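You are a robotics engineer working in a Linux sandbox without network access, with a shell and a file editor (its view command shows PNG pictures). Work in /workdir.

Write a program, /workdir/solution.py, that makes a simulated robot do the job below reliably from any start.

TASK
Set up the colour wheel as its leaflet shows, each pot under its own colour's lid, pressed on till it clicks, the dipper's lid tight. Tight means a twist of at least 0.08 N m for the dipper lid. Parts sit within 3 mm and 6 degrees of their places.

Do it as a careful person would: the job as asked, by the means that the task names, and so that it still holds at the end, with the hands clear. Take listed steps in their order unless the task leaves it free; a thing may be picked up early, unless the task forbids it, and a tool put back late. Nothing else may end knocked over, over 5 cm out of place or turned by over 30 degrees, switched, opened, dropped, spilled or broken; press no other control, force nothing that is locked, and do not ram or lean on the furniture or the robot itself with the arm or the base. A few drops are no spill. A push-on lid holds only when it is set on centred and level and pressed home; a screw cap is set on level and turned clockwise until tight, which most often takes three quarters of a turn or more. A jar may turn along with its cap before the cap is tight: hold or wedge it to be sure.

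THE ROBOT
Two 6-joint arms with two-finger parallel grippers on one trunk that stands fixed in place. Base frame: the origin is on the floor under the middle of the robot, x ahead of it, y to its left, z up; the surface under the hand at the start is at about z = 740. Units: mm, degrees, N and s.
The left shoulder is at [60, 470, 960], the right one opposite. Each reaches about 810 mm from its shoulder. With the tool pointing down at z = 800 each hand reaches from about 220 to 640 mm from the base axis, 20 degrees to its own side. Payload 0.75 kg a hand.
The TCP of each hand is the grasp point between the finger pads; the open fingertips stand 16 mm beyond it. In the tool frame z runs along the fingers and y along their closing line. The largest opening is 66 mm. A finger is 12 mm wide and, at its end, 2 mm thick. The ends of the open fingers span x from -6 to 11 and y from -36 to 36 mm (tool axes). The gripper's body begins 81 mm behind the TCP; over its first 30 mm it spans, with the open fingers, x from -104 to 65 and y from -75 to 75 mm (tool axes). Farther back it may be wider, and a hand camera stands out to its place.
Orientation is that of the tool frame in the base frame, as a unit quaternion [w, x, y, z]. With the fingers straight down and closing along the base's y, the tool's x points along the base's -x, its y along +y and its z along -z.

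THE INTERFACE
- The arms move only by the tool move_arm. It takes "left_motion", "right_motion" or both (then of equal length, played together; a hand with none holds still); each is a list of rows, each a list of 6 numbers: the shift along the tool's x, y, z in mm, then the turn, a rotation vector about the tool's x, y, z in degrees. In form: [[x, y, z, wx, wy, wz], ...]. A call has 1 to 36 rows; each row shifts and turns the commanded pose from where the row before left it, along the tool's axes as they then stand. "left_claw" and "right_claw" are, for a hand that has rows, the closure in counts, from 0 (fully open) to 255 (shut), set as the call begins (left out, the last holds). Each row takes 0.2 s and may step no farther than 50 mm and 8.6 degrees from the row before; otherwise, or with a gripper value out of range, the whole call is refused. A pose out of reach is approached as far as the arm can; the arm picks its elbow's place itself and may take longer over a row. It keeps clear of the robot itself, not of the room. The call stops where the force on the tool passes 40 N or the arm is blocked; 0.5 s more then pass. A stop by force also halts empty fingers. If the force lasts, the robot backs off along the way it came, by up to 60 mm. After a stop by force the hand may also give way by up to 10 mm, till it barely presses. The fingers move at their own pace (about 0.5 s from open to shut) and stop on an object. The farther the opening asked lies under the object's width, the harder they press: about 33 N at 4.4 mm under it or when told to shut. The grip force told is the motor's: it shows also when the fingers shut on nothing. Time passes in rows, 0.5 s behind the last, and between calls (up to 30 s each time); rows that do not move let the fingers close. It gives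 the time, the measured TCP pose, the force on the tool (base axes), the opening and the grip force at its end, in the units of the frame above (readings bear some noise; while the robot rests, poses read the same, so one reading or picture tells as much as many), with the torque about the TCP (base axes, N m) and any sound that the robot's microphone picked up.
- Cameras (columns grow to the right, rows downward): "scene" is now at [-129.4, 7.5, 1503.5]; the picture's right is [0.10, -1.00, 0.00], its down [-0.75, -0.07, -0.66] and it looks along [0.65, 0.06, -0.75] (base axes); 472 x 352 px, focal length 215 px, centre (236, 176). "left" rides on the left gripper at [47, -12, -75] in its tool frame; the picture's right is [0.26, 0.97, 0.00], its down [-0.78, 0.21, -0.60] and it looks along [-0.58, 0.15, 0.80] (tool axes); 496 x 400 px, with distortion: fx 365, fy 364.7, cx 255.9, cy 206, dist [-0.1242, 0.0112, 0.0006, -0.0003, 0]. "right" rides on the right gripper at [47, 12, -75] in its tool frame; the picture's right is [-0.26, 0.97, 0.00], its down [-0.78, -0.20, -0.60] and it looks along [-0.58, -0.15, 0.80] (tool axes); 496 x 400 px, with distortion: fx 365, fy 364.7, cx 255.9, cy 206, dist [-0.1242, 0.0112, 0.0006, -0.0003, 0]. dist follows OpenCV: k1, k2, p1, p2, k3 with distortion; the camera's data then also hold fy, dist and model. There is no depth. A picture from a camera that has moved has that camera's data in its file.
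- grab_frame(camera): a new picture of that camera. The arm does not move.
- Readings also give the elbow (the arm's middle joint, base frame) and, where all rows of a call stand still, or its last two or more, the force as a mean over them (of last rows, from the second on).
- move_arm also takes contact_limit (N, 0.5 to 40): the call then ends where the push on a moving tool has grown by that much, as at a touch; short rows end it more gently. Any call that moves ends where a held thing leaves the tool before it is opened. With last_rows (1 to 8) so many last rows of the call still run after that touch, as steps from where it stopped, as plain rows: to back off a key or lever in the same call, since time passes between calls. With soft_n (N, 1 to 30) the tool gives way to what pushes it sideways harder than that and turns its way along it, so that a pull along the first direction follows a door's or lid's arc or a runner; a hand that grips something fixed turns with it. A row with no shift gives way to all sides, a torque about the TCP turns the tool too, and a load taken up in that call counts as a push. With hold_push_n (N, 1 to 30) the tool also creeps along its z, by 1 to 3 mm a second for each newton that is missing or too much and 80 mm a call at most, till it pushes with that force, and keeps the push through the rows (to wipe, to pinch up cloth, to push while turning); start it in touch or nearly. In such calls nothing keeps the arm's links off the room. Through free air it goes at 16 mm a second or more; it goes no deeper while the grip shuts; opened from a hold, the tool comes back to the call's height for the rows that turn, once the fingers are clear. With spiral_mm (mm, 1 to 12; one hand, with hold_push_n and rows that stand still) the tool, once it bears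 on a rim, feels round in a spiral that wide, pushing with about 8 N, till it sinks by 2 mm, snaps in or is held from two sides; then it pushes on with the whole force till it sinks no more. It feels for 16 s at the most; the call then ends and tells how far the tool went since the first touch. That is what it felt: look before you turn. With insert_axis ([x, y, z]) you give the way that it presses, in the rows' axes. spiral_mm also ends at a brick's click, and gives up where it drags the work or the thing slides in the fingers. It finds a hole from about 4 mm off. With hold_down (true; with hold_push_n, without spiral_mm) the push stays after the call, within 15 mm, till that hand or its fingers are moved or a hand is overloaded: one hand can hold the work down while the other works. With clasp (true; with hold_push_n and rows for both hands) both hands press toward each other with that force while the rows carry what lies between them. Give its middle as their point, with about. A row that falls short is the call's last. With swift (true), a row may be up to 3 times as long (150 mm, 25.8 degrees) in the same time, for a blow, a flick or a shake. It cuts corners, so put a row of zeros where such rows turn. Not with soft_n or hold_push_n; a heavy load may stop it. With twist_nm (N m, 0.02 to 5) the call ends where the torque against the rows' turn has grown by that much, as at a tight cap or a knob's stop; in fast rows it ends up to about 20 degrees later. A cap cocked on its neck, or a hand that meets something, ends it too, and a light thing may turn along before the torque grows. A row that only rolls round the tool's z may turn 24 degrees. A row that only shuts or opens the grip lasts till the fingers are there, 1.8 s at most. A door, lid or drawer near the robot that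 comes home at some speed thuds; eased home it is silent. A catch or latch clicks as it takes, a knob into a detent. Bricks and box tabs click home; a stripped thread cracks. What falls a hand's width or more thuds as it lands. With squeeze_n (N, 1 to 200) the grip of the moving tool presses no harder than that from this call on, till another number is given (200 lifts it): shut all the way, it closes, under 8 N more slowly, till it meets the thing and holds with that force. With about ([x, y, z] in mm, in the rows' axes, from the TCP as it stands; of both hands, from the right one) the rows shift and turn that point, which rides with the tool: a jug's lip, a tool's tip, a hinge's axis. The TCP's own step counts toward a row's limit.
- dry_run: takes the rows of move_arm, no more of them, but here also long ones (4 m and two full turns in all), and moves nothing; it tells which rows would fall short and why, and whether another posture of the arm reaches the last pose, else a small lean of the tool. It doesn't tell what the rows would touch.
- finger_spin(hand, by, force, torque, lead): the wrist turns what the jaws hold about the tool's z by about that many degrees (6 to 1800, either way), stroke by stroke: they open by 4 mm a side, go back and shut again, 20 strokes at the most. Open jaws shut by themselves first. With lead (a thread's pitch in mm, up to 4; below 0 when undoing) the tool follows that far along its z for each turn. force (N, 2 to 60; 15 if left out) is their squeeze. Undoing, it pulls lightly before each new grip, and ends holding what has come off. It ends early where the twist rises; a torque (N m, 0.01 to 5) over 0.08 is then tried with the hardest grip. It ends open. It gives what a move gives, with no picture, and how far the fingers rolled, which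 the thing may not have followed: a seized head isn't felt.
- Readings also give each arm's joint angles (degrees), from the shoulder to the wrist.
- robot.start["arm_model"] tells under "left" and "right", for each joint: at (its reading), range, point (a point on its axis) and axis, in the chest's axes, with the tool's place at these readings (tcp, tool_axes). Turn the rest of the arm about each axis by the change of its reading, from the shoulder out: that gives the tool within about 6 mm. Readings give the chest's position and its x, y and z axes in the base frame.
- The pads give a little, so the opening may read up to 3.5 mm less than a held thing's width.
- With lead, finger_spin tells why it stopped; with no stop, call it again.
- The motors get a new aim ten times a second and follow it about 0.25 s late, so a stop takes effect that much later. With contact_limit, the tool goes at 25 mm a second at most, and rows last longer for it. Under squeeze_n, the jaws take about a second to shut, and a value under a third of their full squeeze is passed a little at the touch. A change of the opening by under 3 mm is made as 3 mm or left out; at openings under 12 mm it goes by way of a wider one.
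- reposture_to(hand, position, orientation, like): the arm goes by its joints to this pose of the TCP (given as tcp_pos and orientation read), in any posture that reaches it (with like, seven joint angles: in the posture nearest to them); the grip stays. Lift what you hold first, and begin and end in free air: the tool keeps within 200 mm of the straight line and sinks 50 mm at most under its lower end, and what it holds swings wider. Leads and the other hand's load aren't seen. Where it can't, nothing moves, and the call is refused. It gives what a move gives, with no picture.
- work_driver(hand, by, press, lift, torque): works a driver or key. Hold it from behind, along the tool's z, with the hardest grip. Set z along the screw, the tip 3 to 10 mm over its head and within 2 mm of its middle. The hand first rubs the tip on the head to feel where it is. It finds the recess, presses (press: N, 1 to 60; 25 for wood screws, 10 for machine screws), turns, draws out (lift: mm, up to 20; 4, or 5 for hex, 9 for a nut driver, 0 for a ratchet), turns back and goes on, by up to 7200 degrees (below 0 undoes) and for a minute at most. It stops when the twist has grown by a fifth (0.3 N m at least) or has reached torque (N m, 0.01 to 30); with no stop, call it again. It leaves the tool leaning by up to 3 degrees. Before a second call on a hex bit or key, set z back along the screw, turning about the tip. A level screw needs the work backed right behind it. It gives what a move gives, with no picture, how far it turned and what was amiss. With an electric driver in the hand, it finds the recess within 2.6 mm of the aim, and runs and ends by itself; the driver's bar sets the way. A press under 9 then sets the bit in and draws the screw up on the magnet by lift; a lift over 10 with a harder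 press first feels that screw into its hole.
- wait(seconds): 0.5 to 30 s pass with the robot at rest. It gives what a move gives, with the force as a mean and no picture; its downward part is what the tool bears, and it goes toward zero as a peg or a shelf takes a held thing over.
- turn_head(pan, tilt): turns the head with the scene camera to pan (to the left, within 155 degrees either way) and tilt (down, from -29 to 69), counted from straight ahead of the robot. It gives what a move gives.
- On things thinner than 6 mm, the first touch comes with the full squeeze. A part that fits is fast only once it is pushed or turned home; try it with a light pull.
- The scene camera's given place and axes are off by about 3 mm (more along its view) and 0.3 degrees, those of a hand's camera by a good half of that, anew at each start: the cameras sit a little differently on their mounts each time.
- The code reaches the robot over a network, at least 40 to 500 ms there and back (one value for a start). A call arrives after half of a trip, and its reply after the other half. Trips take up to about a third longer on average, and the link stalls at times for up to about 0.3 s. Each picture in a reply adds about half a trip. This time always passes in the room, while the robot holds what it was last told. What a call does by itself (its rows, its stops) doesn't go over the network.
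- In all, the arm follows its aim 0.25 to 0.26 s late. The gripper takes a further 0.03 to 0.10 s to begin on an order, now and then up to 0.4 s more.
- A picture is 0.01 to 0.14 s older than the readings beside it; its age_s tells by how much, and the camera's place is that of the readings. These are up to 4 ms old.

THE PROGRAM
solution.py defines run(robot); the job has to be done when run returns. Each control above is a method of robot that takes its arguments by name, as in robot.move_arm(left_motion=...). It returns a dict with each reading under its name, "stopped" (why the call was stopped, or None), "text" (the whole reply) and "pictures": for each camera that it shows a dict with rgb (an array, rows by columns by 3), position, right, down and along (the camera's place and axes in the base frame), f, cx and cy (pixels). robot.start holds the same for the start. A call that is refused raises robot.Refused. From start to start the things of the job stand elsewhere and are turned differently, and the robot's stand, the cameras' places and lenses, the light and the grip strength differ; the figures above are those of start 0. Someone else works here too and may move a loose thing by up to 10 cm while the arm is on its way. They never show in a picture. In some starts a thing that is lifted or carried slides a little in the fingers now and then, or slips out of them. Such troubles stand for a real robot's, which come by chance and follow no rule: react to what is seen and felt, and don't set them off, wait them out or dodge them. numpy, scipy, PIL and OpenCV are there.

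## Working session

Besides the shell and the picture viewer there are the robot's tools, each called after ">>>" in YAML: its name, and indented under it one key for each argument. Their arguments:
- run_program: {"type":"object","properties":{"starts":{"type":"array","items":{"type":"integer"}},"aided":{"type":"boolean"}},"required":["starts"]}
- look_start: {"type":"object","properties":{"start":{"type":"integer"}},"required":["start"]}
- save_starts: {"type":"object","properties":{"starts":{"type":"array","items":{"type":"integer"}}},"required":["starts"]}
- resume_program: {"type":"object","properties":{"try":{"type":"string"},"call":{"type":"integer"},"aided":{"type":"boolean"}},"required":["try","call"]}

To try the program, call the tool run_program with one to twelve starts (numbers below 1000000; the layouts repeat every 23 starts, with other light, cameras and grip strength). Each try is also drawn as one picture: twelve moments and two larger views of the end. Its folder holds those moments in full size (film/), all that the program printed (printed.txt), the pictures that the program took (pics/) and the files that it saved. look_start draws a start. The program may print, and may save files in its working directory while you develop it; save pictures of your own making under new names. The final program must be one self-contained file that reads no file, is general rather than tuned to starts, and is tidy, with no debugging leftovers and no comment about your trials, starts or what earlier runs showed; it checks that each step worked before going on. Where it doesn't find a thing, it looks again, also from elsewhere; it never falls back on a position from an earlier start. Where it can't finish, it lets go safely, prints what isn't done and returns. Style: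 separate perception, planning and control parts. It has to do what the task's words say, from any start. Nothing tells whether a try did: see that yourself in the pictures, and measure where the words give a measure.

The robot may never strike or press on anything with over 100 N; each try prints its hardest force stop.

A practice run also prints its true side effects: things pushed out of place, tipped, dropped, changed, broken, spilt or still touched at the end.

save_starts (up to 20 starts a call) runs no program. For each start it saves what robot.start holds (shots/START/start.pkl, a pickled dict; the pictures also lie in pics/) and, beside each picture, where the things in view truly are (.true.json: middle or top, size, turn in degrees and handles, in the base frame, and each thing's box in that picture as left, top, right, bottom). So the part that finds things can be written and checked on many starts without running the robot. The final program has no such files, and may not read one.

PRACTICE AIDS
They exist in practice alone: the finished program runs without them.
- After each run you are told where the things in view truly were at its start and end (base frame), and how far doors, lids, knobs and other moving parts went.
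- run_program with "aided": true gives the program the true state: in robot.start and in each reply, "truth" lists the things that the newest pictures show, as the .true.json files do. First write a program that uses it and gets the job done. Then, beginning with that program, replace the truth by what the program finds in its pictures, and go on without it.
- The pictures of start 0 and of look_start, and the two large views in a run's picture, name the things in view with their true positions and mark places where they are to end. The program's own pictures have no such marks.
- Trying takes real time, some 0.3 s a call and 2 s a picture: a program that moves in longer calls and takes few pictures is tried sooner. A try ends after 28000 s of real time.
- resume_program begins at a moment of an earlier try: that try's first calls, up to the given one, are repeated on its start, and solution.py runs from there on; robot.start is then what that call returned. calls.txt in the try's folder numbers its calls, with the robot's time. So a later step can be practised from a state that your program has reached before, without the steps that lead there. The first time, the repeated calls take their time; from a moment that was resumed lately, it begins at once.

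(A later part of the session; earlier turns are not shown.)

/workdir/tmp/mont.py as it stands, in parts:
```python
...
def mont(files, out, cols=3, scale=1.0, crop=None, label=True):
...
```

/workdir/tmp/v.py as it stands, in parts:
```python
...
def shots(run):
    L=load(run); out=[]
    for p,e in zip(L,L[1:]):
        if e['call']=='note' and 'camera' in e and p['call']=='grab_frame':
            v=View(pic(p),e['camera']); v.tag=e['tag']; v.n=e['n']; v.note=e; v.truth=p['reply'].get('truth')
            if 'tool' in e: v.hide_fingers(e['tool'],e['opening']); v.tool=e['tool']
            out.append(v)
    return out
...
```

```bash
cd /workdir && cat src/b_view.py
```

```text
# ======================================================================================
# Perception: pictures and edges
# ======================================================================================

def finger_line(line, side, opening, along):
    """Tool-frame points at the fractions `along` of a line on one finger."""
    points = line[0] + np.asarray(along)[:, None] * (line[1] - line[0])
    return (points + [0.0, opening / 2, 0.0]) * [1.0, side, 1.0]


def camera_pose(picture):
    axes = np.array([picture["right"], picture["down"], picture["along"]], float).T
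    return frame(nearest_rotation(axes), picture["position"])


class View:
    """A picture together with the pose of its camera."""

    def __init__(self, picture, pose):
        self.image = np.asarray(picture["rgb"], np.float32)
        self.focal = np.array([picture["f"], picture.get("fy", picture["f"])], float)
        self.centre = np.array([picture["cx"], picture["cy"]], float) - 0.5
        self.distortion = np.array(picture.get("dist", np.zeros(5)), float)
        self.pose = pose
        self.open = np.ones(self.image.shape[:2], np.float32)

    @property
    def eye(self):
        return self.pose[:3, 3]

    def project(self, points):
        local = (points - self.eye) @ self.pose[:3, :3]
        depth = np.maximum(local[..., 2], 1e-3)
        x, y = local[..., 0] / depth, local[..., 1] / depth
        k1, k2, p1, p2, k3 = self.distortion
        r2 = np.minimum(x * x + y * y, 2.5)
        gain = 1 + r2 * (k1 + r2 * (k2 + r2 * k3))
        bent = np.stack([x * gain + 2 * p1 * x * y + p2 * (r2 + 2 * x * x),
                         y * gain + 2 * p2 * x * y + p1 * (r2 + 2 * y * y)], -1)
        return np.clip(bent * self.focal + self.centre, -1e4, 1e4)

    def rays(self, pixels):
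        """Unit directions, in base axes, of the lines of sight through the pixels."""
        pixels = np.asarray(pixels, float)
        matrix = np.diag([*self.focal, 1.0])
        matrix[:2, 2] = self.centre
        flat = cv2.undistortPointsIter(pixels.reshape(-1, 1, 2), matrix, self.distortion,
                                       None, None, (3, 30, 1e-9)).reshape(pixels.shape)
        return unit(np.concatenate([flat, np.ones_like(flat[..., :1])], -1)) @ self.pose[:3, :3].T

    def on_level(self, pixels, z):
        rays = self.rays(pixels)
        return self.eye + rays * (z - self.eye[2]) / np.minimum(rays[..., 2:], -1e-3)

    def sample(self, pixels, layer=None):
        """Values of the picture, or of a layer of its size, at a list or grid of pixels."""
        grid = np.asarray(pixels, np.float32)
        if grid.ndim == 2:
            return self.sample(grid[None], layer)[0]
        return cv2.remap(self.image if layer is None else layer, grid[..., 0], grid[..., 1],
                         cv2.INTER_LINEAR, borderMode=cv2.BORDER_CONSTANT)

    def shows(self, points):
        return self.sample(self.project(points), self.open) > 0.99

    def hide(self, points, margin=2):
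        """Marks the convex outline of the points as covered."""
        hull = cv2.convexHull(np.round(self.project(points)).astype(np.int32))
        cv2.fillConvexPoly(self.open, hull, 0.0)
        cv2.polylines(self.open, [hull], True, 0.0, 2 * margin + 1)

    def hide_fingers(self, tool, opening):
        for side in (-1, 1):
            outline = np.vstack([finger_line(FINGER_FRONT, side, opening, np.linspace(2.8, 0, 12)),
                                 finger_line(FINGER_TIP, side, opening, [1.0, 0.0]),
                                 finger_line(FINGER_BACK, side, opening, np.linspace(0, 1.6, 12))])
            pixels = self.project(apply(tool, outline))
            corner = [pixels[0, 0] + side * 500, pixels[-1, 1] + 500]
            polygon = np.round(np.vstack([pixels, corner])).astype(np.int32)
            cv2.fillPoly(self.open, [polygon], 0.0)
            cv2.polylines(self.open, [polygon], True, 0.0, 5)


DARKER, BRIGHTER, WHITER, ANY = range(4)


class Outline:
    """Edges expected on a body, in its own frame: points, the edges' directions there, the
    way across them, and how the picture changes when going that way."""

    def __init__(self):
        self.points, self.along, self.across = np.zeros((3, 0, 3))
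        self.change = np.zeros(0, int)

    def add(self, points, along, across, change):
        self.points = np.vstack([self.points, points])
        self.along = np.vstack([self.along, np.broadcast_to(along, points.shape)])
        self.across = np.vstack([self.across, np.broadcast_to(across, points.shape)])
        self.change = np.r_[self.change, np.full(len(points), change)]
        return self

    def add_circle(self, centre, radius, count, change, keep=None):
        points, outward = ring(radius, count)
        if keep is not None:
            points, outward = points[keep(outward)], outward[keep(outward)]
        return self.add(points + centre, np.cross(UP, outward), outward, change)


def find_edges(view, pose, outline, span):
    """Looks up to `span` pixels across each point of a posed outline for its edge.
    Gives the edges' pixels, their normals, which were in view and which were found."""
    points = apply(pose, outline.points)
    pixels = view.project(points)
    along = view.project(points + 0.05 * unit(outline.along) @ pose[:3, :3].T) - pixels
    across = view.project(points + 0.05 * outline.across @ pose[:3, :3].T) - pixels
    normals = unit(along[:, ::-1] * [1, -1])
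    normals *= np.where((normals * across).sum(1) < 0, -1, 1)[:, None]
    offsets = np.arange(-span - 3, span + 3.1, 0.5)
    probes = pixels[:, None] + offsets[None, :, None] * normals[:, None]
    clear = view.sample(probes, view.open) > 0.99
    slope = 2 * gaussian_filter1d(view.sample(probes), 2, axis=1, order=1)
    inside = view.sample(pixels - 3 * normals)
    lacking = inside.max(1, keepdims=True) - inside + 1.0
    whitening = (slope * (lacking / lacking.sum(1, keepdims=True))[:, None]).sum(2)
    choices = [-slope.mean(2), slope.mean(2), whitening, np.sqrt((slope ** 2).mean(2))]
    strength = np.choose(outline.change[:, None], choices)
    before, middle, after = strength[:, 5:-7], strength[:, 6:-6], strength[:, 7:-5]
    peak = (middle >= before) & (middle > after) & (middle > 2.0) & clear[:, 3:-9] & clear[:, 9:-3]
    enough = np.maximum(8.0, 0.5 * np.where(peak, middle, 0).max(1, keepdims=True))
    score = np.where(peak, np.minimum(middle, enough) * np.exp(-(offsets[6:-6] / span) ** 2), 0)
    best = score.argmax(1)
    a, b, c = (s[np.arange(len(best)), best] for s in (before, middle, after))
    distance = offsets[best + 6] + 0.25 * np.clip((a - c) / np.minimum(a - 2 * b + c, -1e-6), -2, 2)
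    in_view = clear[:, len(offsets) // 2]
    return pixels + distance[:, None] * normals, normals, in_view, in_view & (score.max(1) > 0)


class Fit:
    """A fitted pose, with how many outline points were in view and how many lay on edges."""

    def __init__(self, pose, in_view, matched):
        self.pose, self.in_view, self.matched = pose, in_view, matched

    @property
    def share(self):
        return self.matched / max(self.in_view, 1)


def fit_outline(views, pose, outline, spans, doubt, prior=None):
    """Fits a body's pose to the edges in one or more views, searching ever closer.
    `doubt` is the spread of the prior pose: shifts and turns along the base axes.
    `outline` may be a function of the view and the pose, for edges that depend on them."""
    prior = pose if prior is None else prior
    stiffness = np.diag(1 / np.square(doubt))
    in_view, errors = 0, np.zeros(0)
    for span in spans:
        sightings, in_view = [], 0
        for view in views:
            shape = outline(view, pose) if callable(outline) else outline
            pixels, normals, visible, found = find_edges(view, pose, shape, span)
            sightings.append((view, shape.points[found], pixels[found], normals[found]))
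            in_view += visible.sum()

        def misfit(trial):
            return np.concatenate([((view.project(apply(trial, points)) - pixels) * normals).sum(1)
                                   for view, points, pixels, normals in sightings])

        scale = max(0.6, span / 3)
        for _ in range(3):
            errors = misfit(pose)
            slopes = np.stack([(misfit(nudged(pose, step)) - errors) / step.sum()
                               for step in np.diag([0.01] * 3 + [1e-4] * 3)], 1)
            weights = 1 / (1 + (errors / scale) ** 2) ** 2 / (2 * scale) ** 2
            pull = slopes.T @ (weights * errors) + stiffness @ step_between(prior, pose)
            pose = nudged(pose, -np.linalg.solve(slopes.T @ (slopes * weights[:, None]) + stiffness, pull))
        errors = misfit(pose)
    return Fit(pose, in_view, int((np.abs(errors) < 0.8).sum()))


def doubt_of(level, height, tilt, spin):
    """Spread of a pose: mm sideways and in height, degrees of tilt and of spin."""
    return np.array([level, level, height, rad(tilt), rad(tilt), rad(spin)])


def locate_camera(pictures, mount):
    """The camera's pose on the hand, from the fingers' outline in its (picture, opening)s."""
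    views = {View(picture, mount): opening for picture, opening in pictures}

    def fingers(view, _):
        outline = Outline()
        for side in (-1, 1):
            for line, ends, across in ((FINGER_TIP, (0.2, 0.8), (0, -side, 1)),
                                       (FINGER_BACK, (0, 1), (-1, -side, 0)),
                                       (FINGER_FRONT, (0, 1), (1, 0, 1))):
                points = finger_line(line, side, views[view], np.linspace(*ends, 8))
                outline.add(points, points[1] - points[0], across, BRIGHTER)
        return outline

    fit = fit_outline(list(views), np.eye(4), fingers, (16, 10, 6, 3, 2), doubt_of(3, 3, 0.01, 0.01))
    return inverse(fit.pose) @ mount


# ======================================================================================
# Perception: the wheel
# ======================================================================================

def well_direction(colour):
    """Direction of a colour's well in the wheel's frame, whose x points at the yellow dot."""
    return direction(-COLOURS.index(colour) * np.pi / 4)


def wheel_outline(empty_wells=COLOURS, empty_socket=True, dots=True):
    outline = Outline().add_circle(0.0, WHEEL_RADIUS, 160, DARKER)
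    for colour in empty_wells:
        outline.add_circle(WELL_RING * well_direction(colour), WELL_RADIUS, 36, BRIGHTER)
    for colour in DOTTED if dots else ():
        outline.add_circle(DOT_RING * well_direction(colour), DOT_RADIUS, 20, ANY)
    for normal in direction(np.pi / 6 + np.arange(6 if empty_socket else 0) * np.pi / 3):
        along = np.cross(UP, normal)
        outline.add(SOCKET_APOTHEM * normal + np.linspace(-11, 11, 10)[:, None] * along,
                    along, normal, BRIGHTER)
    return outline


def level_grid(centre, half, pitch):
    """A square grid of points on the level of the centre, rows along x and columns along y."""
    steps = np.arange(-half, half + pitch / 2, pitch)
    x, y = np.meshgrid(steps, steps, indexing="ij")
    return np.stack([x, y, np.zeros_like(x)], -1) + centre


def search_wheel(view, centre, reach):
    """Finds the ring of dark wells within `reach` of a place.  Gives the wheel's pose, its
    turn known to an eighth, and the wells' contrast."""
    pitch = 1.5
    border = int(WHEEL_RADIUS / pitch)
    grid = level_grid(np.r_[centre[:2], WHEEL_Z], (int(reach / pitch) + border) * pitch, pitch)
    pixels = view.project(grid)
    colours = view.sample(pixels)
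    seen = (view.sample(pixels, view.open) > 0.99).astype(np.float32)
    wooden = colours[..., 0] > 1.2 * colours[..., 2]
    light = np.log(colours.mean(2) + 10)
    radius = np.linalg.norm(level_grid(np.zeros(3), 15 * pitch, pitch), axis=2)

    def mean_over(zone):
        kernel = (zone / zone.sum()).astype(np.float32)
        cover = cv2.filter2D(seen, -1, kernel)
        return cv2.filter2D(light * seen, -1, kernel) / (cover + 1e-3), cv2.filter2D(seen * wooden, -1, kernel)

    (inner, inner_cover), (outer, outer_cover) = mean_over(radius < 14), mean_over(abs(radius - 20) < 2.5)
    well = np.tanh(2 * (outer - inner)) * (inner_cover * outer_cover) ** 2
    size = len(well) - 2 * border
    best = (-np.inf, None)
    for spin in rad(np.arange(-21, 24, 3)):
        corners = border + np.round(WELL_RING / pitch * direction(spin + np.arange(8) * np.pi / 4)).astype(int)
        total = sum(well[i:i + size, j:j + size] for i, j, _ in corners) / 8
        i, j = np.unravel_index(total.argmax(), total.shape)
        if total[i, j] > best[0]:
            best = (total[i, j], frame(turn_z(spin), grid[i + border, j + border]))
    return best[1], best[0]


def orient_wheel(views, pose):
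    """Turns a wheel pose by eighths so that its x points at the yellow dot."""
    spots = np.vstack([np.zeros((1, 3)), ring(2.5, 6)[0]])
    tints = np.zeros((8, 3))
    for view in views:
        for index, colour in enumerate(COLOURS):
            dot = apply(pose, DOT_RING * well_direction(colour) + spots)
            wood = apply(pose, DOT_RING * turn_z(0.2) @ well_direction(colour) + spots)
            if view.shows(np.vstack([dot, wood])).all():
                dot, wood = (np.log(view.sample(view.project(p)).mean(0) + 10) for p in (dot, wood))
                tints[index] += dot - wood
    tints -= tints.mean(1, keepdims=True)
    expected = {"yellow": (0.3, 0.5, -0.8), "red": (0.8, -0.6, -0.2), "blue": (-0.6, -0.2, 0.8)}
    scores = [sum(tints[(COLOURS.index(colour) + k) % 8] @ expected[colour] for colour in DOTTED)
              for k in range(8)]
    return pose @ frame(turn_z(-np.argmax(scores) * np.pi / 4), 0.0)


def fit_arm(chain, mount, sightings, wheel, wheel_doubt):
    """Fits an arm's errors to sightings of the wheel: (joint angles, wheel pose as seen from
    the camera).  Gives the true chain, the true camera mount and the wheel's pose."""
    spread = np.r_[rad([1.0, 0.6, 0.6, 2.0, 2.0, 4.0]), [2.5] * 3, 1.2, 1.2, 0.4,
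                   [0.3] * 3, rad([0.2] * 3), wheel_doubt]

    def unpack(scaled):
        errors = scaled * spread
        return chain.corrected(errors[:12]), nudged(mount, errors[12:18]), nudged(wheel, errors[18:])

    def misfit(scaled):
        true_chain, true_mount, true_wheel = unpack(scaled)
        parts = [scaled]
        for angles, seen in sightings:
            spread_mm = 0.4 * max(1.0, np.linalg.norm(seen[:3, 3]) / 200)
            step = step_between(true_wheel, true_chain.pose(angles) @ true_mount @ seen)
            parts.append(step / spread_mm * np.r_[1, 1, 1, 150, 150, 150])
        return np.concatenate(parts)

    return unpack(least_squares(misfit, np.zeros(len(spread)), loss="soft_l1", f_scale=2.5, diff_step=None).x)
```

```bash
cd /workdir && cat src/e_arm.py && cat dev/common.py && cat dev/build.sh dev/rec.py tmp/v.py
```

```text
# ======================================================================================
# Control: one arm
# ======================================================================================

SAG = rad([0.0, 0.5, 0.0, 0.0, 0.0, 0.0])
MOST_ERROR = np.r_[[4.0] * 3, [rad(0.8)] * 3]


def read_pose(reply, hand):
    w, x, y, z = reply[hand + "_orientation"]
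    return frame(Rotation.from_quat([x, y, z, w]).as_matrix(), reply[hand + "_tcp_pos"])


def claw_for(opening):
    return int(np.clip(round(np.interp(opening, (0, 14, 56.2, FULL_OPENING), (255, 200, 40, 0))), 0, 255))


class Arm:
    """Moves an arm to true poses.  Its joints stick and lag, so the aim of each is led past
    its goal by an amount that is learnt on the way."""

    def __init__(self, robot, hand):
        self.robot, self.hand = robot, hand
        self.side = 1 if hand == "left" else -1
        self._read_model(robot.start)
        self.chain = self.read_chain
        picture = robot.start["pictures"][hand]
        self.mount = inverse(read_pose(robot.start, hand)) @ camera_pose(picture)
        self._take(robot.start)
        self.command = self.read_chain.pose(self.angles)
        self.bias = np.zeros(6)
        self.play = rad([0.28, 0.75, 0.35, 0.15, 0.2, 0.28])
        self.sounds = []

    def _read_model(self, start):
        model = start["arm_model"][self.hand]
        chest = frame(np.array(start.get("chest axes", np.eye(3)), float).T, start.get("chest position", (0, 0, 960)))
        self.joints = [j for j, (low, high) in enumerate(model["range"]) if high > low]
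        points = apply(chest, model["point"])[self.joints]
        tool = chest @ frame(nearest_rotation(np.array(model["tool_axes"]).T), model["tcp"])
        corners = np.array([points[1], points[2], points[4], tool[:3, 3]])
        self.read_chain = Chain(points[1], np.linalg.norm(np.diff(corners, axis=0), axis=1))
        angles = self.read_chain.solve(tool)
        axes = np.array(model["axis"])[self.joints] @ chest[:3, :3].T
        self.senses = np.sign((self.read_chain.links(angles)[0] * axes).sum(1))
        self.origins = angles - self.senses * rad(model["at"])[self.joints]
        self.limits = np.sort(self.origins[:, None] + self.senses[:, None] * rad(model["range"])[self.joints], 1)

    def _take(self, reply):
        """Takes over a reply's readings; the tool's pose refines the coarse joint angles."""
        self.reply = reply
        self.opening = reply[self.hand + "_gripper_width"]
        angles = self.origins + self.senses * rad(reply[self.hand + "_joint angles"])[self.joints]
        weights = np.r_[[1 / 0.12] * 3, [1 / rad(0.05)] * 3]
        slopes = self.read_chain.jacobian(angles) * weights[:, None]
        error = step_between(self.read_chain.pose(angles), read_pose(reply, self.hand)) * weights
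        self.angles = angles + np.linalg.solve(slopes.T @ slopes + np.eye(6) / rad(0.04) ** 2, slopes.T @ error)

    @property
    def pose(self):
        return self.chain.pose(self.angles)

    def reaches(self, pose, bend=rad(16)):
        """Whether the arm reaches a pose with room to spare in all its joints."""
        angles = self.chain.solve(pose)
        return bool(angles[2] > bend and angles[4] > rad(15) and abs(angles[3]) < rad(130)
                    and (angles > self.limits[:, 0] + rad(5)).all() and (angles < self.limits[:, 1] - rad(5)).all())

    def picture(self):
        return self.robot.grab_frame(camera=self.hand)["pictures"][self.hand]

    def view(self):
        """A new view from the hand's camera, with the fingers marked as covering it."""
        view = View(self.picture(), self.pose @ self.mount)
        view.hide_fingers(self.pose, self.opening)
        return view

    def send(self, commands, rest=0, opening=None, **options):
        """Plays a list of commanded poses, one row each, then rests for some rows."""
        poses = [self.command]
        for goal in commands:
            start, step = poses[-1], step_between(poses[-1], goal)
            count = int(max(np.linalg.norm(step[:3]) / 48, np.linalg.norm(step[3:]) / rad(8.3))) + 1
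            poses += [nudged(start, step * (k + 1) / count) for k in range(count)]
        poses += [poses[-1]] * rest
        if opening is not None:
            options[self.hand + "_claw"] = claw_for(opening)
        for first in range(0, len(poses) - 1, 36):
            part = poses[first:first + 37]
            steps = [inverse(a) @ b for a, b in zip(part, part[1:])]
            rows = [np.r_[s[:3, 3], np.degrees(turn_of(s[:3, :3]))].round(4).tolist() for s in steps]
            self._take(self.robot.move_arm(**{self.hand + "_motion": rows}, **options))
            if self.reply["stopped"]:
                self.command = self.read_chain.pose(self.angles)
                return False
            self.command = part[-1]
        return True

    def command_for(self, angles, way):
        """The command that brings the joints to these angles, each coming that way (-1, 0, 1)."""
        return nudged(self.read_chain.pose(angles + way * self.play - SAG), self.bias)

    def lead(self, path):
        """Commands that draw the sticking joints along a list of joint angles, and the way in
        which each joint goes last."""
        commands, at, way = [], self.angles, np.zeros(6)
        for angles in path:
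            moves = np.abs(angles - at) > rad(0.03)
            way = np.where(moves, np.sign(angles - at), way)
            at = np.where(moves, angles, at)
            commands.append(self.command_for(at, way))
        return commands, way

    def trace(self, goals, speed):
        """Joint angles, a row apart, along straight lines through the goals at `speed` mm/s."""
        path, start = [], self.pose
        for goal in goals:
            step = step_between(start, goal)
            length = max(np.linalg.norm(step[:3]), 250 * np.linalg.norm(step[3:]))
            count = int(length / (0.2 * speed)) + 1
            shares = np.arange(1, count + 1) / count
            if goal is goals[-1] and length / count > 5:
                shares = np.r_[shares[:-1], 1 - np.array([0.45, 0.15, 0.0]) / count]
            path += [self.chain.solve(nudged(start, step * share)) for share in shares]
            start = goal
        return path

    def follow(self, path, learn=True, **options):
        commands, way = self.lead(path)
        done = self.send(commands, **options)
        if done and learn:
            error = step_between(self.pose, self.chain.pose(path[-1]))
            self.bias = self.bias + 0.3 * np.clip(error, -MOST_ERROR, MOST_ERROR)
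            levers = self.chain.jacobian(self.angles)[:3, :2]
            self.play[:2] += 0.15 * way[:2] * np.clip(error[:3] @ levers / (levers ** 2).sum(0), -0.006, 0.006)
        return done

    def move(self, *goals, speed=150.0, **options):
        """Moves through the goals in free air."""
        return self.follow(self.trace(goals, speed), **options)

    def settle(self, goal, point=np.zeros(3), level=0.7, height=1.5, tries=6):
        """Homes in on a goal till a point of the tool is within the bounds.  Gives what is left."""
        for attempt in range(tries + 1):
            error = apply(goal, point) - apply(self.pose, point)
            if attempt == tries or (np.hypot(*error[:2]) < level and abs(error[2]) < height):
                return error
            slopes = self.chain.jacobian(self.angles)
            levers = slopes[:3] + np.cross(slopes[3:].T, self.pose[:3, :3] @ point).T
            joints = [0, 1, 4]
            change = np.zeros(6)
            change[joints] = np.linalg.solve(levers[:, joints], error)
            if np.abs(step_between(self.chain.pose(self.angles + change), goal)[3:]).max() < rad(1.0):
                self.follow([self.angles + change])
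            else:
                self.move(goal, speed=40.0)


import sys, time, pickle
sys.path.insert(0, '/workdir/dev')
from rec import Rec
np.set_printoptions(precision=2, suppress=True, linewidth=200)

def azimuth_to(arm, point):
    return heading(point - arm.chain.shoulder)

def viewpoint(arm, target, distance, yaw=0.0, pitch=0.0, roll=0.0, high=0.15):
    sight = unit(arm.mount[:3, :3] @ [0.0, -high, 1.0])
    spot = arm.mount[:3, 3] + distance * sight
    for extra in rad(np.arange(0, 70, 2)):
        rotation = attitude(azimuth_to(arm, target) + yaw, pitch + extra) @ turn_z(roll)
        pose = frame(rotation, target - rotation @ spot)
        if arm.reaches(pose, rad(22)):
            return pose

def park(arm):
    return frame(attitude(0.0, 0.0), arm.chain.shoulder + [230, 0, -10])

CAL = ((300, 0, -10, 0), (240, 35, 5, 0), (330, 30, 0, 35), (220, 0, 12, -30), (250, -35, 5, 0),
       (330, -30, 0, -35), (210, 0, 12, 30), (250, 0, 22, 0), (185, 0, 5, 0))

def calibrate(robot, arm, wheel, doubt):
    pictures, sightings = [], []
    for k, (d, yaw, pitch, roll) in enumerate(CAL):
        goal = viewpoint(arm, wheel[:3, 3], d, rad(yaw), rad(pitch), rad(roll))
        arm.move(goal, speed=200.0, rest=1)
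        picture = arm.picture()
        pictures.append((picture, arm.opening))
        if k == 0:
            arm.mount = locate_camera([(robot.start["pictures"][arm.hand], 66.0)] + pictures, arm.mount)
        view = View(picture, arm.pose @ arm.mount)
        view.hide_fingers(arm.pose, arm.opening)
        guess = wheel
        if k == 0:
            guess, contrast = search_wheel(view, wheel[:3, 3], 70)
            guess = fit_outline([view], guess, wheel_outline(empty_socket=False, dots=False), (14, 10, 6, 4), doubt_of(10, 10, 5, 5)).pose
            guess = orient_wheel([view], guess)
        fit = fit_outline([view], guess, wheel_outline(), (14, 8, 5, 3, 2), doubt_of(10, 10, 5, 5))
        sightings.append((arm.angles, inverse(view.pose) @ fit.pose))
        if k == 0:
            mount = arm.mount
            prior = frame(turn_z(heading(fit.pose[:3, 0])), wheel[:3, 3]) if doubt[5] > 0.05 else wheel
        arm.chain, arm.mount, wheel = fit_arm(arm.read_chain, mount, sightings, prior, doubt)
    res = np.array([step_between(wheel, arm.chain.pose(a) @ arm.mount @ s) for a, s in sightings])
    print('rms', res[:, :3].std(0), np.degrees(res[:, 3:]).std(0), 'zeros', np.degrees(arm.chain.zeros), arm.chain.shoulder - arm.read_chain.shoulder, 'wheel', wheel[:3, 3])
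    return wheel

def begin(robot):
    arms = {h: Arm(robot, h) for h in HANDS}
    p = robot.start["pictures"]["scene"]
    wheel, c = search_wheel(View(p, camera_pose(p)), np.array([500, 0, 0.]), 320)
    for a in arms.values():
        a.move(park(a), speed=220.0)
    doubt = doubt_of(8, 0.2, 0.05, 10)
    for h, a in arms.items():
        wheel = calibrate(robot, a, wheel, doubt)
        doubt = doubt_of(0.3, 0.2, 0.05, 0.1)
        a.move(park(a), speed=220.0)
    return arms, wheel

def arm_state(a):
    return {k: (v.__dict__ if isinstance(v, Chain) else v) for k, v in a.__dict__.items() if k not in ('robot', 'reply')}

def checkpoint(robot, name, arms, **more):
    pickle.dump(dict(arms={h: arm_state(a) for h, a in arms.items()}, n=robot.n, **more), open(name + '.pkl', 'wb'))
    print('checkpoint', name, 'at call', robot.n)

def restore(robot, path):
    s = pickle.load(open('/workdir/runs/' + path + '.pkl', 'rb'))
    arms = {}
    for h, d in s['arms'].items():
        a = arms[h] = Arm.__new__(Arm)
        a.__dict__.update(d); a.robot = robot
        a.chain, a.read_chain = Chain(**a.chain), Chain(**a.read_chain)
    robot.n = s['n']
    return arms, s

def shoot(robot, arm, tag):
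    v = arm.view()
    robot.note(tag, hand=arm.hand, camera=v.pose, tool=arm.pose, opening=arm.opening)
    return v

TIP = np.array([3.2, 0.0, 16.5])
KJ = np.array([60., 240., 250., 25., 110., 10.]) * 1000

def grasp_pose(arm, point, pitch, yaw=0.0):
    r = attitude(azimuth_to(arm, point) + yaw, pitch)
    return frame(r, point - r @ TIP)

def back(pose, d):
    return shifted(pose, -d * pose[:3, 2])

def disc(view, pose, radius, doubt, spans=(10, 6, 3, 2), change=WHITER):
    return fit_outline([view], pose, Outline().add_circle(0.0, radius, 48, change), spans, doubt)

def tell(arm, tag=''):
    r = arm.reply; h = arm.hand
    extra = [l for l in r['text'].split('\n') if not l.startswith(('left', 'right', 't:', 'chest', 'head', 'stop'))]
    print(tag, 'n', arm.robot.n, 'tip', apply(arm.pose, TIP).round(1), 'F', r[h + '_force'], 'M', r[h + '_moment'], 'w', arm.opening, r[h + '_gripper_force'], (r['stopped'] or '')[:90], *extra)

def torques(arm):
    r = arm.reply; h = arm.hand
    return arm.read_chain.jacobian(arm.angles).T @ np.r_[r[h + '_force'], np.array(r[h + '_moment']) * 1000] / 1000

def push_command(arm, angles, force, way=np.array([0, 1, 0, 0, 0, 0.])):
    J = arm.chain.jacobian(angles)
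    lev = J[:3] + np.cross(J[3:].T, arm.chain.pose(angles)[:3, :3] @ TIP).T
    return arm.command_for(angles + lev.T @ np.asarray(force, float) / KJ, way)

def true_of(robot, name):
    t = robot.truth
    t = t if isinstance(t, list) else [e for v in t.values() if isinstance(v, list) for e in v]
    return [(e['centre'], e['tilt']) for e in t if e['name'] == name]

def cap_outline(view, pose):
    toward = (view.eye - pose[:3, 3]) @ pose[:3, :3]
    toward = unit(toward * [1, 1, 0])
    return (Outline().add_circle(0.0, 23.95, 60, BRIGHTER, lambda o: o @ toward < 0.1)
            .add_circle(-11.5 * UP, 24.0, 60, BRIGHTER, lambda o: o @ toward > 0.3))

def rim_outline(view, pose):
    toward = (view.eye - pose[:3, 3]) @ pose[:3, :3]
    toward = unit(toward * [1, 1, 0])
    return Outline().add_circle(0.0, 19.1, 60, ANY).add_circle(0.0, 20.45, 60, ANY, lambda o: o @ toward < 0.0)
#!/bin/bash
# build.sh [experiment.py ...]: joins the parts into dev/lib.py, and makes solution.py from it
cd /workdir; cat src/*.py > dev/lib.py
cp dev/lib.py solution.py
for f in "$@"; do cat dev/$f >> solution.py; done
python3 -m py_compile solution.py
import pickle, cv2, numpy as np, sys, time
class Rec:
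    """Records every call and reply to log.pkl (stream of pickles)."""
    def __init__(s,robot):
        s._r=robot; s.start=robot.start; s.Refused=robot.Refused; s.f=open('log.pkl','wb'); s.n=0; s.truth=robot.start.get('truth')
        s.dump(dict(call='start',reply=s.pack(robot.start)))
    def pack(s,r):
        r=dict(r); r['pictures']={k:{**p,'rgb':cv2.imencode('.png',np.asarray(p['rgb']))[1]} for k,p in (r.get('pictures') or {}).items()}; return r
    def dump(s,e): pickle.dump(e,s.f); s.f.flush()
    def note(s,tag,**k): s.dump(dict(call='note',tag=tag,n=s.n,**k))
    def __getattr__(s,name):
        def f(**k):
            r=getattr(s._r,name)(**k); s.n+=1; s.truth=r.get('truth',s.truth); s.dump(dict(call=name,args=k,reply=s.pack(r),n=s.n)); return r
        return f
def load(path):
    out=[]
    with open(path+'/log.pkl','rb') as f:
        while True:
            try: out.append(pickle.load(f))
            except EOFError: return out
def pic(e,h=None):
    P=e['reply']['pictures']; p=P[h] if h else next(iter(P.values())); return {**p,'rgb':cv2.imdecode(p['rgb'],1)}
import sys; sys.path.insert(0,'dev'); sys.path.insert(0,'tmp')
from lib import *
from rec import load,pic
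from mont import mont
np.set_printoptions(precision=2,suppress=True,linewidth=220)
def shots(run):
    L=load(run); out=[]
    for p,e in zip(L,L[1:]):
        if e['call']=='note' and 'camera' in e and p['call']=='grab_frame':
            v=View(pic(p),e['camera']); v.tag=e['tag']; v.n=e['n']; v.note=e; v.truth=p['reply'].get('truth')
            if 'tool' in e: v.hide_fingers(e['tool'],e['opening']); v.tool=e['tool']
            out.append(v)
    return out
def crop(v,centre,half=70,scale=3,lines=(),label=None):
    c=np.round(v.project(np.array(centre,float)[None])[0]).astype(int)
    im=cv2.copyMakeBorder(v.image[...,::-1].astype(np.uint8),500,500,500,500,0)
    c=np.clip(c,-300,700)
    im=im[500+c[1]-half:500+c[1]+half,500+c[0]-half:500+c[0]+half]
    im=cv2.resize(im,None,fx=scale,fy=scale,interpolation=cv2.INTER_CUBIC)
    for pts in lines:
        for p in (v.project(pts)-c+half+0.5)*scale-0.5: cv2.circle(im,tuple(np.round(p*16).astype(int)),10,(0,0,255),-1,cv2.LINE_AA,4)
    if label: cv2.putText(im,label,(3,14),0,0.5,(0,0,255),1)
    return im
```

```bash
cd /workdir && cat dev/x_data.py dev/x_c1.py dev/x_c2.py dev/x_c3.py dev/x_c4.py tmp/mont.py; cat runs/014_start8/printed.txt | head -30
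```

```text
def run(robot):
    robot = Rec(robot)
    t0 = time.time()
    arms, wheel = begin(robot)
    checkpoint(robot, 'cal', arms, wheel=wheel)
    robot.grab_frame(camera="scene"); robot.note('scene')
    known = {}
    def gather():
        for e in robot.truth: known[e['name']] = e
    gather()
    for h, a in arms.items():
        s = a.side
        ys = [wheel[1, 3] + d for d in (-340, -170, 0, 170, 340)]
        ys = sorted([y for y in ys if (y > 0) == (s > 0)], key=lambda y: -s * y)
        for i, y in enumerate(ys):
            for x in (330, 480, 630)[::1 if i % 2 == 0 else -1]:
                g = viewpoint(a, np.array([x, y, 760.]), 290, 0, rad(-24), high=0.2)
                a.move(g, speed=250.); shoot(robot, a, 'survey'); gather()
        things = [e for e in known.values() if 'disc' not in e['name'] and (e['centre'][1] > 0) == (s > 0)]
        things.sort(key=lambda e: s * e['centre'][1])
        for k, e in enumerate(things):
            p = np.array([*e['centre'][:2], e['foot_top_z'][1]])
            for yaw in ((0, 35) if 'dipper' in e['name'] else (0,)):
                g = viewpoint(a, p, 150, rad(yaw), rad((0, 15, 28)[k % 3] * (yaw == 0)), high=0.25)
                g[2, 3] = max(g[2, 3], 838)
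                if a.pose[2, 3] > 880: a.move(shifted(g, [0, 0, 50]), speed=250.)
                a.move(g, speed=200.); shoot(robot, a, 'close ' + e['name'])
        a.move(shifted(a.pose, [0, 0, 50]), park(a), speed=250.)
    print('wall', time.time() - t0, sorted(known))

def run(robot):
    robot = Rec(robot)
    arms, s = restore(robot, '009_start0/cal'); wheel = s['wheel']
    L, R = arms['left'], arms['right']
    # stiffness
    g = grasp_pose(L, np.array([560, 200, 755.]), rad(20))
    L.move(shifted(g, [0, 0, 80]), g, opening=0)
    tell(L, 'above')
    for k in range(4):
        g = shifted(g, [0, 0, -2]); L.move(g, speed=20, learn=False); tell(L, 'down')
    q0 = L.angles.copy()
    for F in ((0, 0, -5), (0, 0, -10), (0, 0, -15), (0, 0, -20), (0, 0, -25), (4, 4, -25), (-4, -4, -25), (4, -4, -25), (-4, 4, -25), (0, 0, -10), (0, 0, 0)):
        L.send([push_command(L, q0, F)], rest=2); tell(L, str(F))
        print('    tau', torques(L), 'lag', np.degrees(L.read_chain.solve(L.command) - L.angles), 'dq', np.degrees(L.angles - q0))
    L.move(shifted(g, [0, 0, 80]), opening=66)
    # pot
    pitch = rad(18)
    top = frame(np.eye(3), [399, 198, 786])
    L.move(back(grasp_pose(L, top[:3, 3] - [0, 0, 14], pitch), 60))
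    f = disc(shoot(robot, L, 'pot'), top, 11.6, doubt_of(4, 0.7, 0.5, 0.01)); top = f.pose; print('pot', top[:3, 3], f.matched)
    g = grasp_pose(L, top[:3, 3] - [0, 0, 14], pitch)
    L.move(g, speed=80., opening=48); print(L.settle(g, TIP)); tell(L, 'at pot')
    f = disc(shoot(robot, L, 'pot'), top, 11.6, doubt_of(4, 3, 5, 0.01)); print('pot near', f.pose[:3, 3], f.pose[:3, 2], f.matched)
    L.send([], rest=5, opening=0); tell(L, 'shut')
    f = disc(shoot(robot, L, 'pot'), top, 11.6, doubt_of(4, 3, 5, 0.01)); print('pot shut', f.pose[:3, 3], f.pose[:3, 2], f.matched)
    held = inverse(L.pose) @ f.pose; print('held', held[:3, 3], held[:3, 2])
    L.move(shifted(g, [0, 0, 60])); tell(L, 'up')
    well = apply(wheel, WELL_RING * well_direction('purple'))
    def place_pose(arm, held, point):
        r = attitude(azimuth_to(arm, point), pitch)
        return frame(r, point - r @ held[:3, 3])
    p = place_pose(L, held, well + [0, 0, 34 + 3])
    L.move(shifted(p, [0, 0, 25]))
    v = shoot(robot, L, 'pot')
    f = disc(v, L.pose @ held, 11.6, doubt_of(4, 3, 5, 0.01)); held = inverse(L.pose) @ f.pose; print('held', held[:3, 3], held[:3, 2], f.matched)
    for off in ((3, 0), (2, 0), (0, 2.5), (0, 0)):
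        p = place_pose(L, held, well + [*off, 34 + 3])
        L.move(p, speed=60.); print('settle', off, L.settle(p, held[:3, 3]))
        for dz in (4, 8, 12, 16, 20):
            L.move(shifted(p, [0, 0, -dz]), speed=20., learn=False); print('   foot', (apply(L.pose @ held, [0, 0, -34]) - well).round(1), L.reply['left_force'], L.reply['stopped'])
        f = disc(shoot(robot, L, 'pot'), L.pose @ held, 11.6, doubt_of(4, 3, 5, 0.01)); held = inverse(L.pose) @ f.pose; print('held', held[:3, 3], held[:3, 2], f.matched, true_of(robot, 'purple paint pot'))
    L.send([], rest=3, opening=42); tell(L, 'open')
    L.move(back(L.pose, 60), speed=80.)
    f = disc(shoot(robot, L, 'pot'), f.pose, 11.6, doubt_of(4, 3, 5, 0.01)); print('placed', f.pose[:3, 3] - well, f.pose[:3, 2], true_of(robot, 'purple paint pot'))
    L.move(shifted(L.pose, [0, 0, 60]), park(L), speed=220.)
    checkpoint(robot, 'pot', arms, wheel=wheel, pot=f.pose)

def run(robot):
    robot = Rec(robot)
    arms, s = restore(robot, '010_start0/pot'); wheel = s['wheel']; pot = s['pot']
    L, R = arms['left'], arms['right']
    g = grasp_pose(R, np.array([560, -330, 754.]), rad(20))
    R.move(shifted(g, [0, 0, 80]), g, opening=0)
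    R.settle(g, TIP)
    q0 = R.angles.copy()
    base = R.read_chain.solve(push_command(R, q0, (0, 0, -18)))
    for j, d in ((0, 0), (0, 1), (0, -1), (0, 1), (3, 1.2), (3, -1.2), (3, 1.2), (4, 1), (4, -1), (5, 3), (5, -3), (0, 0)):
        R.send([R.read_chain.pose(base + rad(d) * np.eye(6)[j])], rest=2)
        print(j, d, R.reply['right_force'], 'tau', torques(R), 'lag', np.degrees(R.read_chain.solve(R.command) - R.angles), 'dq', np.degrees(R.angles - q0))
    R.move(shifted(g, [0, 0, 80]), opening=66)
    pitch = rad(19)
    top = frame(np.eye(3), [542, -81, 762])
    R.move(back(grasp_pose(R, top[:3, 3] - [0, 0, 6], pitch), 60))
    f = disc(shoot(robot, R, 'lid'), top, 12.55, doubt_of(4, 0.7, 0.5, 0.01)); top = f.pose; print('lid', top[:3, 3], f.matched)
    g = grasp_pose(R, top[:3, 3] - [0, 0, 6.5], pitch)
    R.move(g, speed=80., opening=48); print(R.settle(g, TIP)); tell(R, 'at lid')
    R.send([], rest=5, opening=0); tell(R, 'shut')
    R.move(shifted(g, [0, 0, 80])); tell(R, 'up')
    held = inverse(g) @ top
    f = disc(shoot(robot, R, 'lid'), R.pose @ held, 12.55, doubt_of(4, 3, 5, 0.01)); held = inverse(R.pose) @ f.pose; print('held', held[:3, 3], held[:3, 2], f.matched)
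    def place_pose(arm, held, point):
        r = attitude(azimuth_to(arm, point), pitch)
        return frame(r, point - r @ held[:3, 3])
    p = place_pose(R, held, pot[:3, 3] + [0, 0, 10 + 3])
    R.move(shifted(p, [0, 0, 22]))
    v = shoot(robot, R, 'lid')
    f = disc(v, R.pose @ held, 12.55, doubt_of(4, 3, 5, 0.01)); held = inverse(R.pose) @ f.pose; print('held', held[:3, 3], held[:3, 2], f.matched)
    f = disc(v, pot, 11.6, doubt_of(2, 0.7, 0.5, 0.01)); print('pot', f.pose[:3, 3], f.pose[:3, 3] - pot[:3, 3], f.matched); pot = f.pose
    checkpoint(robot, 'lid', arms, wheel=wheel, pot=pot, held=held)
    p = place_pose(R, held, pot[:3, 3] + [0, 0, 10 + 2])
    R.move(p, speed=60.); print('settle', R.settle(p, held[:3, 3]))
    def where(): return (apply(R.pose, held[:3, 3]) - pot[:3, 3]).round(1)
    for dz in (3, 5, 7):
        R.move(shifted(p, [0, 0, -dz]), speed=20., learn=False); print('   top', where(), R.reply['right_force'])
    q0 = R.angles.copy()
    for F in (2, 4, 6, 9, 12, 15, 18, 21, 24, 27):
        R.send([push_command(R, q0, (0, 0, -F))], rest=1); tell(R, '%d %s' % (F, where()))
    print(R.reply['text'], R.reply.keys())
    R.send([push_command(R, R.angles, (0, 0, 0))], rest=1)
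    f = disc(shoot(robot, R, 'lid'), R.pose @ held, 12.55, doubt_of(4, 3, 5, 0.01)); held = inverse(R.pose) @ f.pose; print('held', held[:3, 3], held[:3, 2], f.matched)
    R.send([], rest=3, opening=44); tell(R, 'open')
    R.move(back(R.pose, 60), speed=80.)
    f = disc(shoot(robot, R, 'lid'), f.pose, 12.55, doubt_of(4, 3, 5, 0.01)); print('placed', f.pose[:3, 3] - pot[:3, 3], f.pose[:3, 2], true_of(robot, 'purple pot lid'), true_of(robot, 'purple paint pot'))

def run(robot):
    robot = Rec(robot)
    arms, s = restore(robot, '009_start0/cal'); wheel = s['wheel']
    L, R = arms['left'], arms['right']
    pitch = rad(12)
    top = frame(turn_z(rad(34)), [638, 360.4, 801.7])
    L.move(back(grasp_pose(L, top[:3, 3] - [0, 0, 20], pitch), 70))
    f = fit_outline([shoot(robot, L, 'dipper')], top, rim_outline, (2, 2), doubt_of(2, 0.7, 0.5, 0.01)); top = f.pose; print('dipper', top[:3, 3], f.matched)
    g = grasp_pose(L, top[:3, 3] - [0, 0, 20], pitch)
    L.move(g, speed=80.); print(L.settle(g, TIP)); tell(L, 'at dipper')
    L.send([], rest=5, opening=0); tell(L, 'shut')
    held = inverse(L.pose) @ top; held[1, 3] = 0
    shoot(robot, L, 'dipper')
    L.move(shifted(g, [0, 0, 70])); tell(L, 'up')
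    def place_pose(lift):
        want = azimuth_to(L, wheel[:3, 3])
        p = wheel @ frame(np.eye(3), [0, 0, 49.5 + lift]) @ inverse(held)
        k = np.round(wrap(want - heading(p[:3, 2])) / (np.pi / 3))
        return wheel @ frame(turn_z(k * np.pi / 3), [0, 0, 49.5 + lift]) @ inverse(held)
    L.move(place_pose(55), place_pose(25))
    v = shoot(robot, L, 'dipper')
    f = fit_outline([v], L.pose @ held, rim_outline, (3, 2, 2), doubt_of(1, 1, 1, 0.01)); print('held', held[:3, 3], (inverse(L.pose) @ f.pose)[:3, 3], f.matched, true_of(robot, 'water dipper'))
    held = inverse(L.pose) @ f.pose
    p = place_pose(3)
    L.move(p, speed=60.); print('settle', L.settle(p, held[:3, 3]))
    for dz in (4, 8, 12, 16, 19):
        L.move(shifted(p, [0, 0, -dz]), speed=20., learn=False); print('   foot', (apply(L.pose @ held, [0, 0, -49.5]) - wheel[:3, 3]).round(1), L.reply['left_force'], L.reply['stopped'])
    L.send([], rest=3, opening=60); tell(L, 'open')
    L.move(back(L.pose, 70), speed=80.)
    f = fit_outline([shoot(robot, L, 'dipper')], wheel @ frame(np.eye(3), [0, 0, 37.5]), rim_outline, (3, 2, 2), doubt_of(2, 1, 1, 0.01)); print('placed', f.pose[:3, 3] - wheel[:3, 3], true_of(robot, 'water dipper'))
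    rim = f.pose
    L.move(shifted(L.pose, [0, 0, 40]), park(L), speed=220., opening=66)
    pitch = rad(32)
    top = frame(np.eye(3), [658.4, -232.2, 764])
    R.move(back(grasp_pose(R, top[:3, 3] - [0, 0, 7], pitch), 60))
    f = fit_outline([shoot(robot, R, 'cap')], top, cap_outline, (8, 4, 2), doubt_of(4, 0.7, 0.5, 0.01)); top = f.pose; print('cap', top[:3, 3], f.matched)
    g = grasp_pose(R, top[:3, 3] - [0, 0, 7], pitch)
    R.move(g, speed=80.); print(R.settle(g, TIP)); tell(R, 'at cap')
    R.send([], rest=5, opening=0); tell(R, 'shut')
    held = inverse(R.pose) @ top; held[1, 3] = 0
    R.move(shifted(g, [0, 0, 90])); tell(R, 'up')
    def place_pose(arm, held, point):
        r = attitude(azimuth_to(arm, point), pitch)
        return frame(r, point - r @ held[:3, 3])
    p = place_pose(R, held, rim[:3, 3] + [0, 0, 12 + 2])
    R.move(shifted(p, [0, 0, 25]))
    f = fit_outline([shoot(robot, R, 'cap')], R.pose @ held, cap_outline, (6, 3, 2), doubt_of(2, 2, 2, 0.01)); print('held', held[:3, 3], (inverse(R.pose) @ f.pose)[:3, 3], f.matched)
    held = inverse(R.pose) @ f.pose
    p = place_pose(R, held, rim[:3, 3] + [0, 0, 12 + 2])
    R.move(p, speed=60.); print('settle', R.settle(p, held[:3, 3]))
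    def where(): return (apply(R.pose, held[:3, 3]) - rim[:3, 3]).round(1)
    for dz in (3, 6, 9, 12):
        R.move(shifted(p, [0, 0, -dz]), speed=20., learn=False); tell(R, str(where()))
    checkpoint(robot, 'capon', arms, wheel=wheel, rim=rim, held=held)
    q0 = R.angles.copy()
    for F in (2, 5, 0):
        R.send([push_command(R, q0, (0, 0, -F))], rest=1); tell(R, '%d %s' % (F, where()))
    R.send([], rest=3, opening=64); tell(R, 'open')
    R.move(back(R.pose, 60), speed=80.)
    f = fit_outline([shoot(robot, R, 'cap')], shifted(rim, [0, 0, 5]), cap_outline, (10, 6, 3, 2), doubt_of(3, 3, 3, 0.01)); print('cap on', f.pose[:3, 3] - rim[:3, 3], f.pose[:3, 2], f.matched, true_of(robot, 'dipper lid'))
    R.move(shifted(R.pose, [0, 0, 40]), park(R), speed=220., opening=66)
    checkpoint(robot, 'cap', arms, wheel=wheel, rim=rim, cap=f.pose)

def run(robot):
    robot = Rec(robot)
    arms, s = restore(robot, '012_start0/cap'); wheel = s['wheel']; rim = s['rim']; cap = s['cap']
    L, R = arms['left'], arms['right']
    pitch = rad(13)
    tight = False
    for stroke in range(9):
        g = grasp_pose(L, cap[:3, 3] - [0, 0, 6], pitch, rad(40))
        L.move(back(g, 45), opening=66)
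        v = shoot(robot, L, 'cap')
        f = fit_outline([v], frame(np.eye(3), cap[:3, 3]), cap_outline, (6, 3, 2), doubt_of(3, 2, 2, 0.01)); cap = f.pose
        w = fit_outline([v], wheel, wheel_outline(empty_socket=False), (8, 4, 2), doubt_of(3, 0.5, 0.2, 3))
        print('stroke', stroke, 'cap', cap[:3, 3] - rim[:3, 3], cap[:3, 2], f.matched, 'wheel', w.pose[:3, 3], np.degrees(heading(w.pose[:3, 0])).round(2))
        if tight: break
        g = grasp_pose(L, cap[:3, 3] - [0, 0, 6], pitch, rad(40))
        L.move(g, speed=80.); L.settle(g, TIP, level=1.0)
        L.send([], rest=4, opening=0)
        centre = apply(L.pose, TIP); start = L.pose
        out = []
        for k in range(1, 9):
            cmds = []
            for a in (k * 10 - 5, k * 10):
                r = turn_z(-rad(a)) @ start[:3, :3]
                q = L.chain.solve(frame(r, centre - r @ TIP))
                way = np.sign(q - L.angles) * [1, 0, 0, 1, 0, 1] + [0, 1, 0, 0, 0, 0]
                cmds.append(push_command(L, q, (0, 0, -5), way))
            L.send(cmds)
            turned = -np.degrees(turn_of(L.pose[:3, :3] @ start[:3, :3].T))[2]
            m = L.reply['left_moment'][2]
            heard = [l for l in L.reply['text'].split('\n') if l.startswith('heard')]
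            out.append('%.0f:%.2f z%.1f F%s %s' % (turned, m, (apply(L.pose, TIP) - centre)[2], np.round(L.reply['left_force']).astype(int), ' '.join(heard)))
            if m > 0.22: tight = True; break
        print('  ', *out, sep='| ')
        L.send([push_command(L, L.angles, (0, 0, 0), np.zeros(6))])
        L.send([], rest=2, opening=62)
        L.move(back(L.pose, 45))
    print(robot.truth)
import sys, cv2, numpy as np
def mont(files, out, cols=3, scale=1.0, crop=None, label=True):
    ims=[]
    for f in files:
        im=cv2.imread(f) if isinstance(f,str) else f
        if crop: im=im[crop[1]:crop[3],crop[0]:crop[2]]
        im=cv2.resize(im,None,fx=scale,fy=scale,interpolation=cv2.INTER_CUBIC)
        if label and isinstance(f,str):
            cv2.putText(im,'/'.join(f.split('/')[-3::2]),(3,12),0,0.4,(0,0,255),1)
        ims.append(im)
    h=max(i.shape[0] for i in ims); w=max(i.shape[1] for i in ims)
    rows=(len(ims)+cols-1)//cols
    M=np.zeros((rows*h,cols*w,3),np.uint8)
    for k,i in enumerate(ims):
        r,c=divmod(k,cols); M[r*h:r*h+i.shape[0],c*w:c*w+i.shape[1]]=i
    cv2.imwrite(out,M)
if __name__=='__main__':
    mont(sys.argv[4:],sys.argv[1],int(sys.argv[2]),float(sys.argv[3]))
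rms [0.17 0.18 0.18] [0.1  0.05 0.04] zeros [-0.02 -0.03 -0.47 -2.03 -0.39 -2.51] [-0.25  0.33 -1.26] wheel [507.11 -96.39 769.01]
rms [0.17 0.39 0.32] [0.1  0.04 0.06] zeros [ 0.33 -0.17 -0.11  0.28  0.98  0.37] [-69.2   -0.87  -1.3 ] wheel [507.2  -96.38 769.02]
checkpoint cal at call 40
Traceback (most recent call last):
  File "solution.py", line 802, in run
    g[2, 3] = max(g[2, 3], 838)
                  ~^^^^^^
TypeError: 'NoneType' object is not subscriptable
```

View /workdir/start0/pics/000_scene.png

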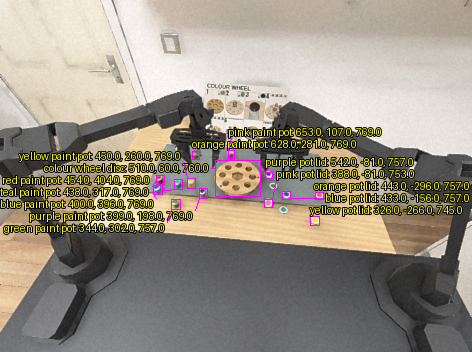

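```bash
cd /workdir && cat > tmp/e1.py <<'EOF'
from v import *
import sys
ims=[]
for s in (8,13,20,22):
    V=[v for v in shots('runs/014_start%d'%s) if v.tag=='survey']
    print(s,len(V))
    ims+= [v.image[...,::-1].astype(np.uint8) for v in V[:3]]
mont(ims,'tmp/a.png',cols=3)
EOF
python3 -c "import sys; sys.path.insert(0,'tmp'); exec(open('tmp/e1.py').read())"
```

```text
8 15
13 6
20 15
22 15
```

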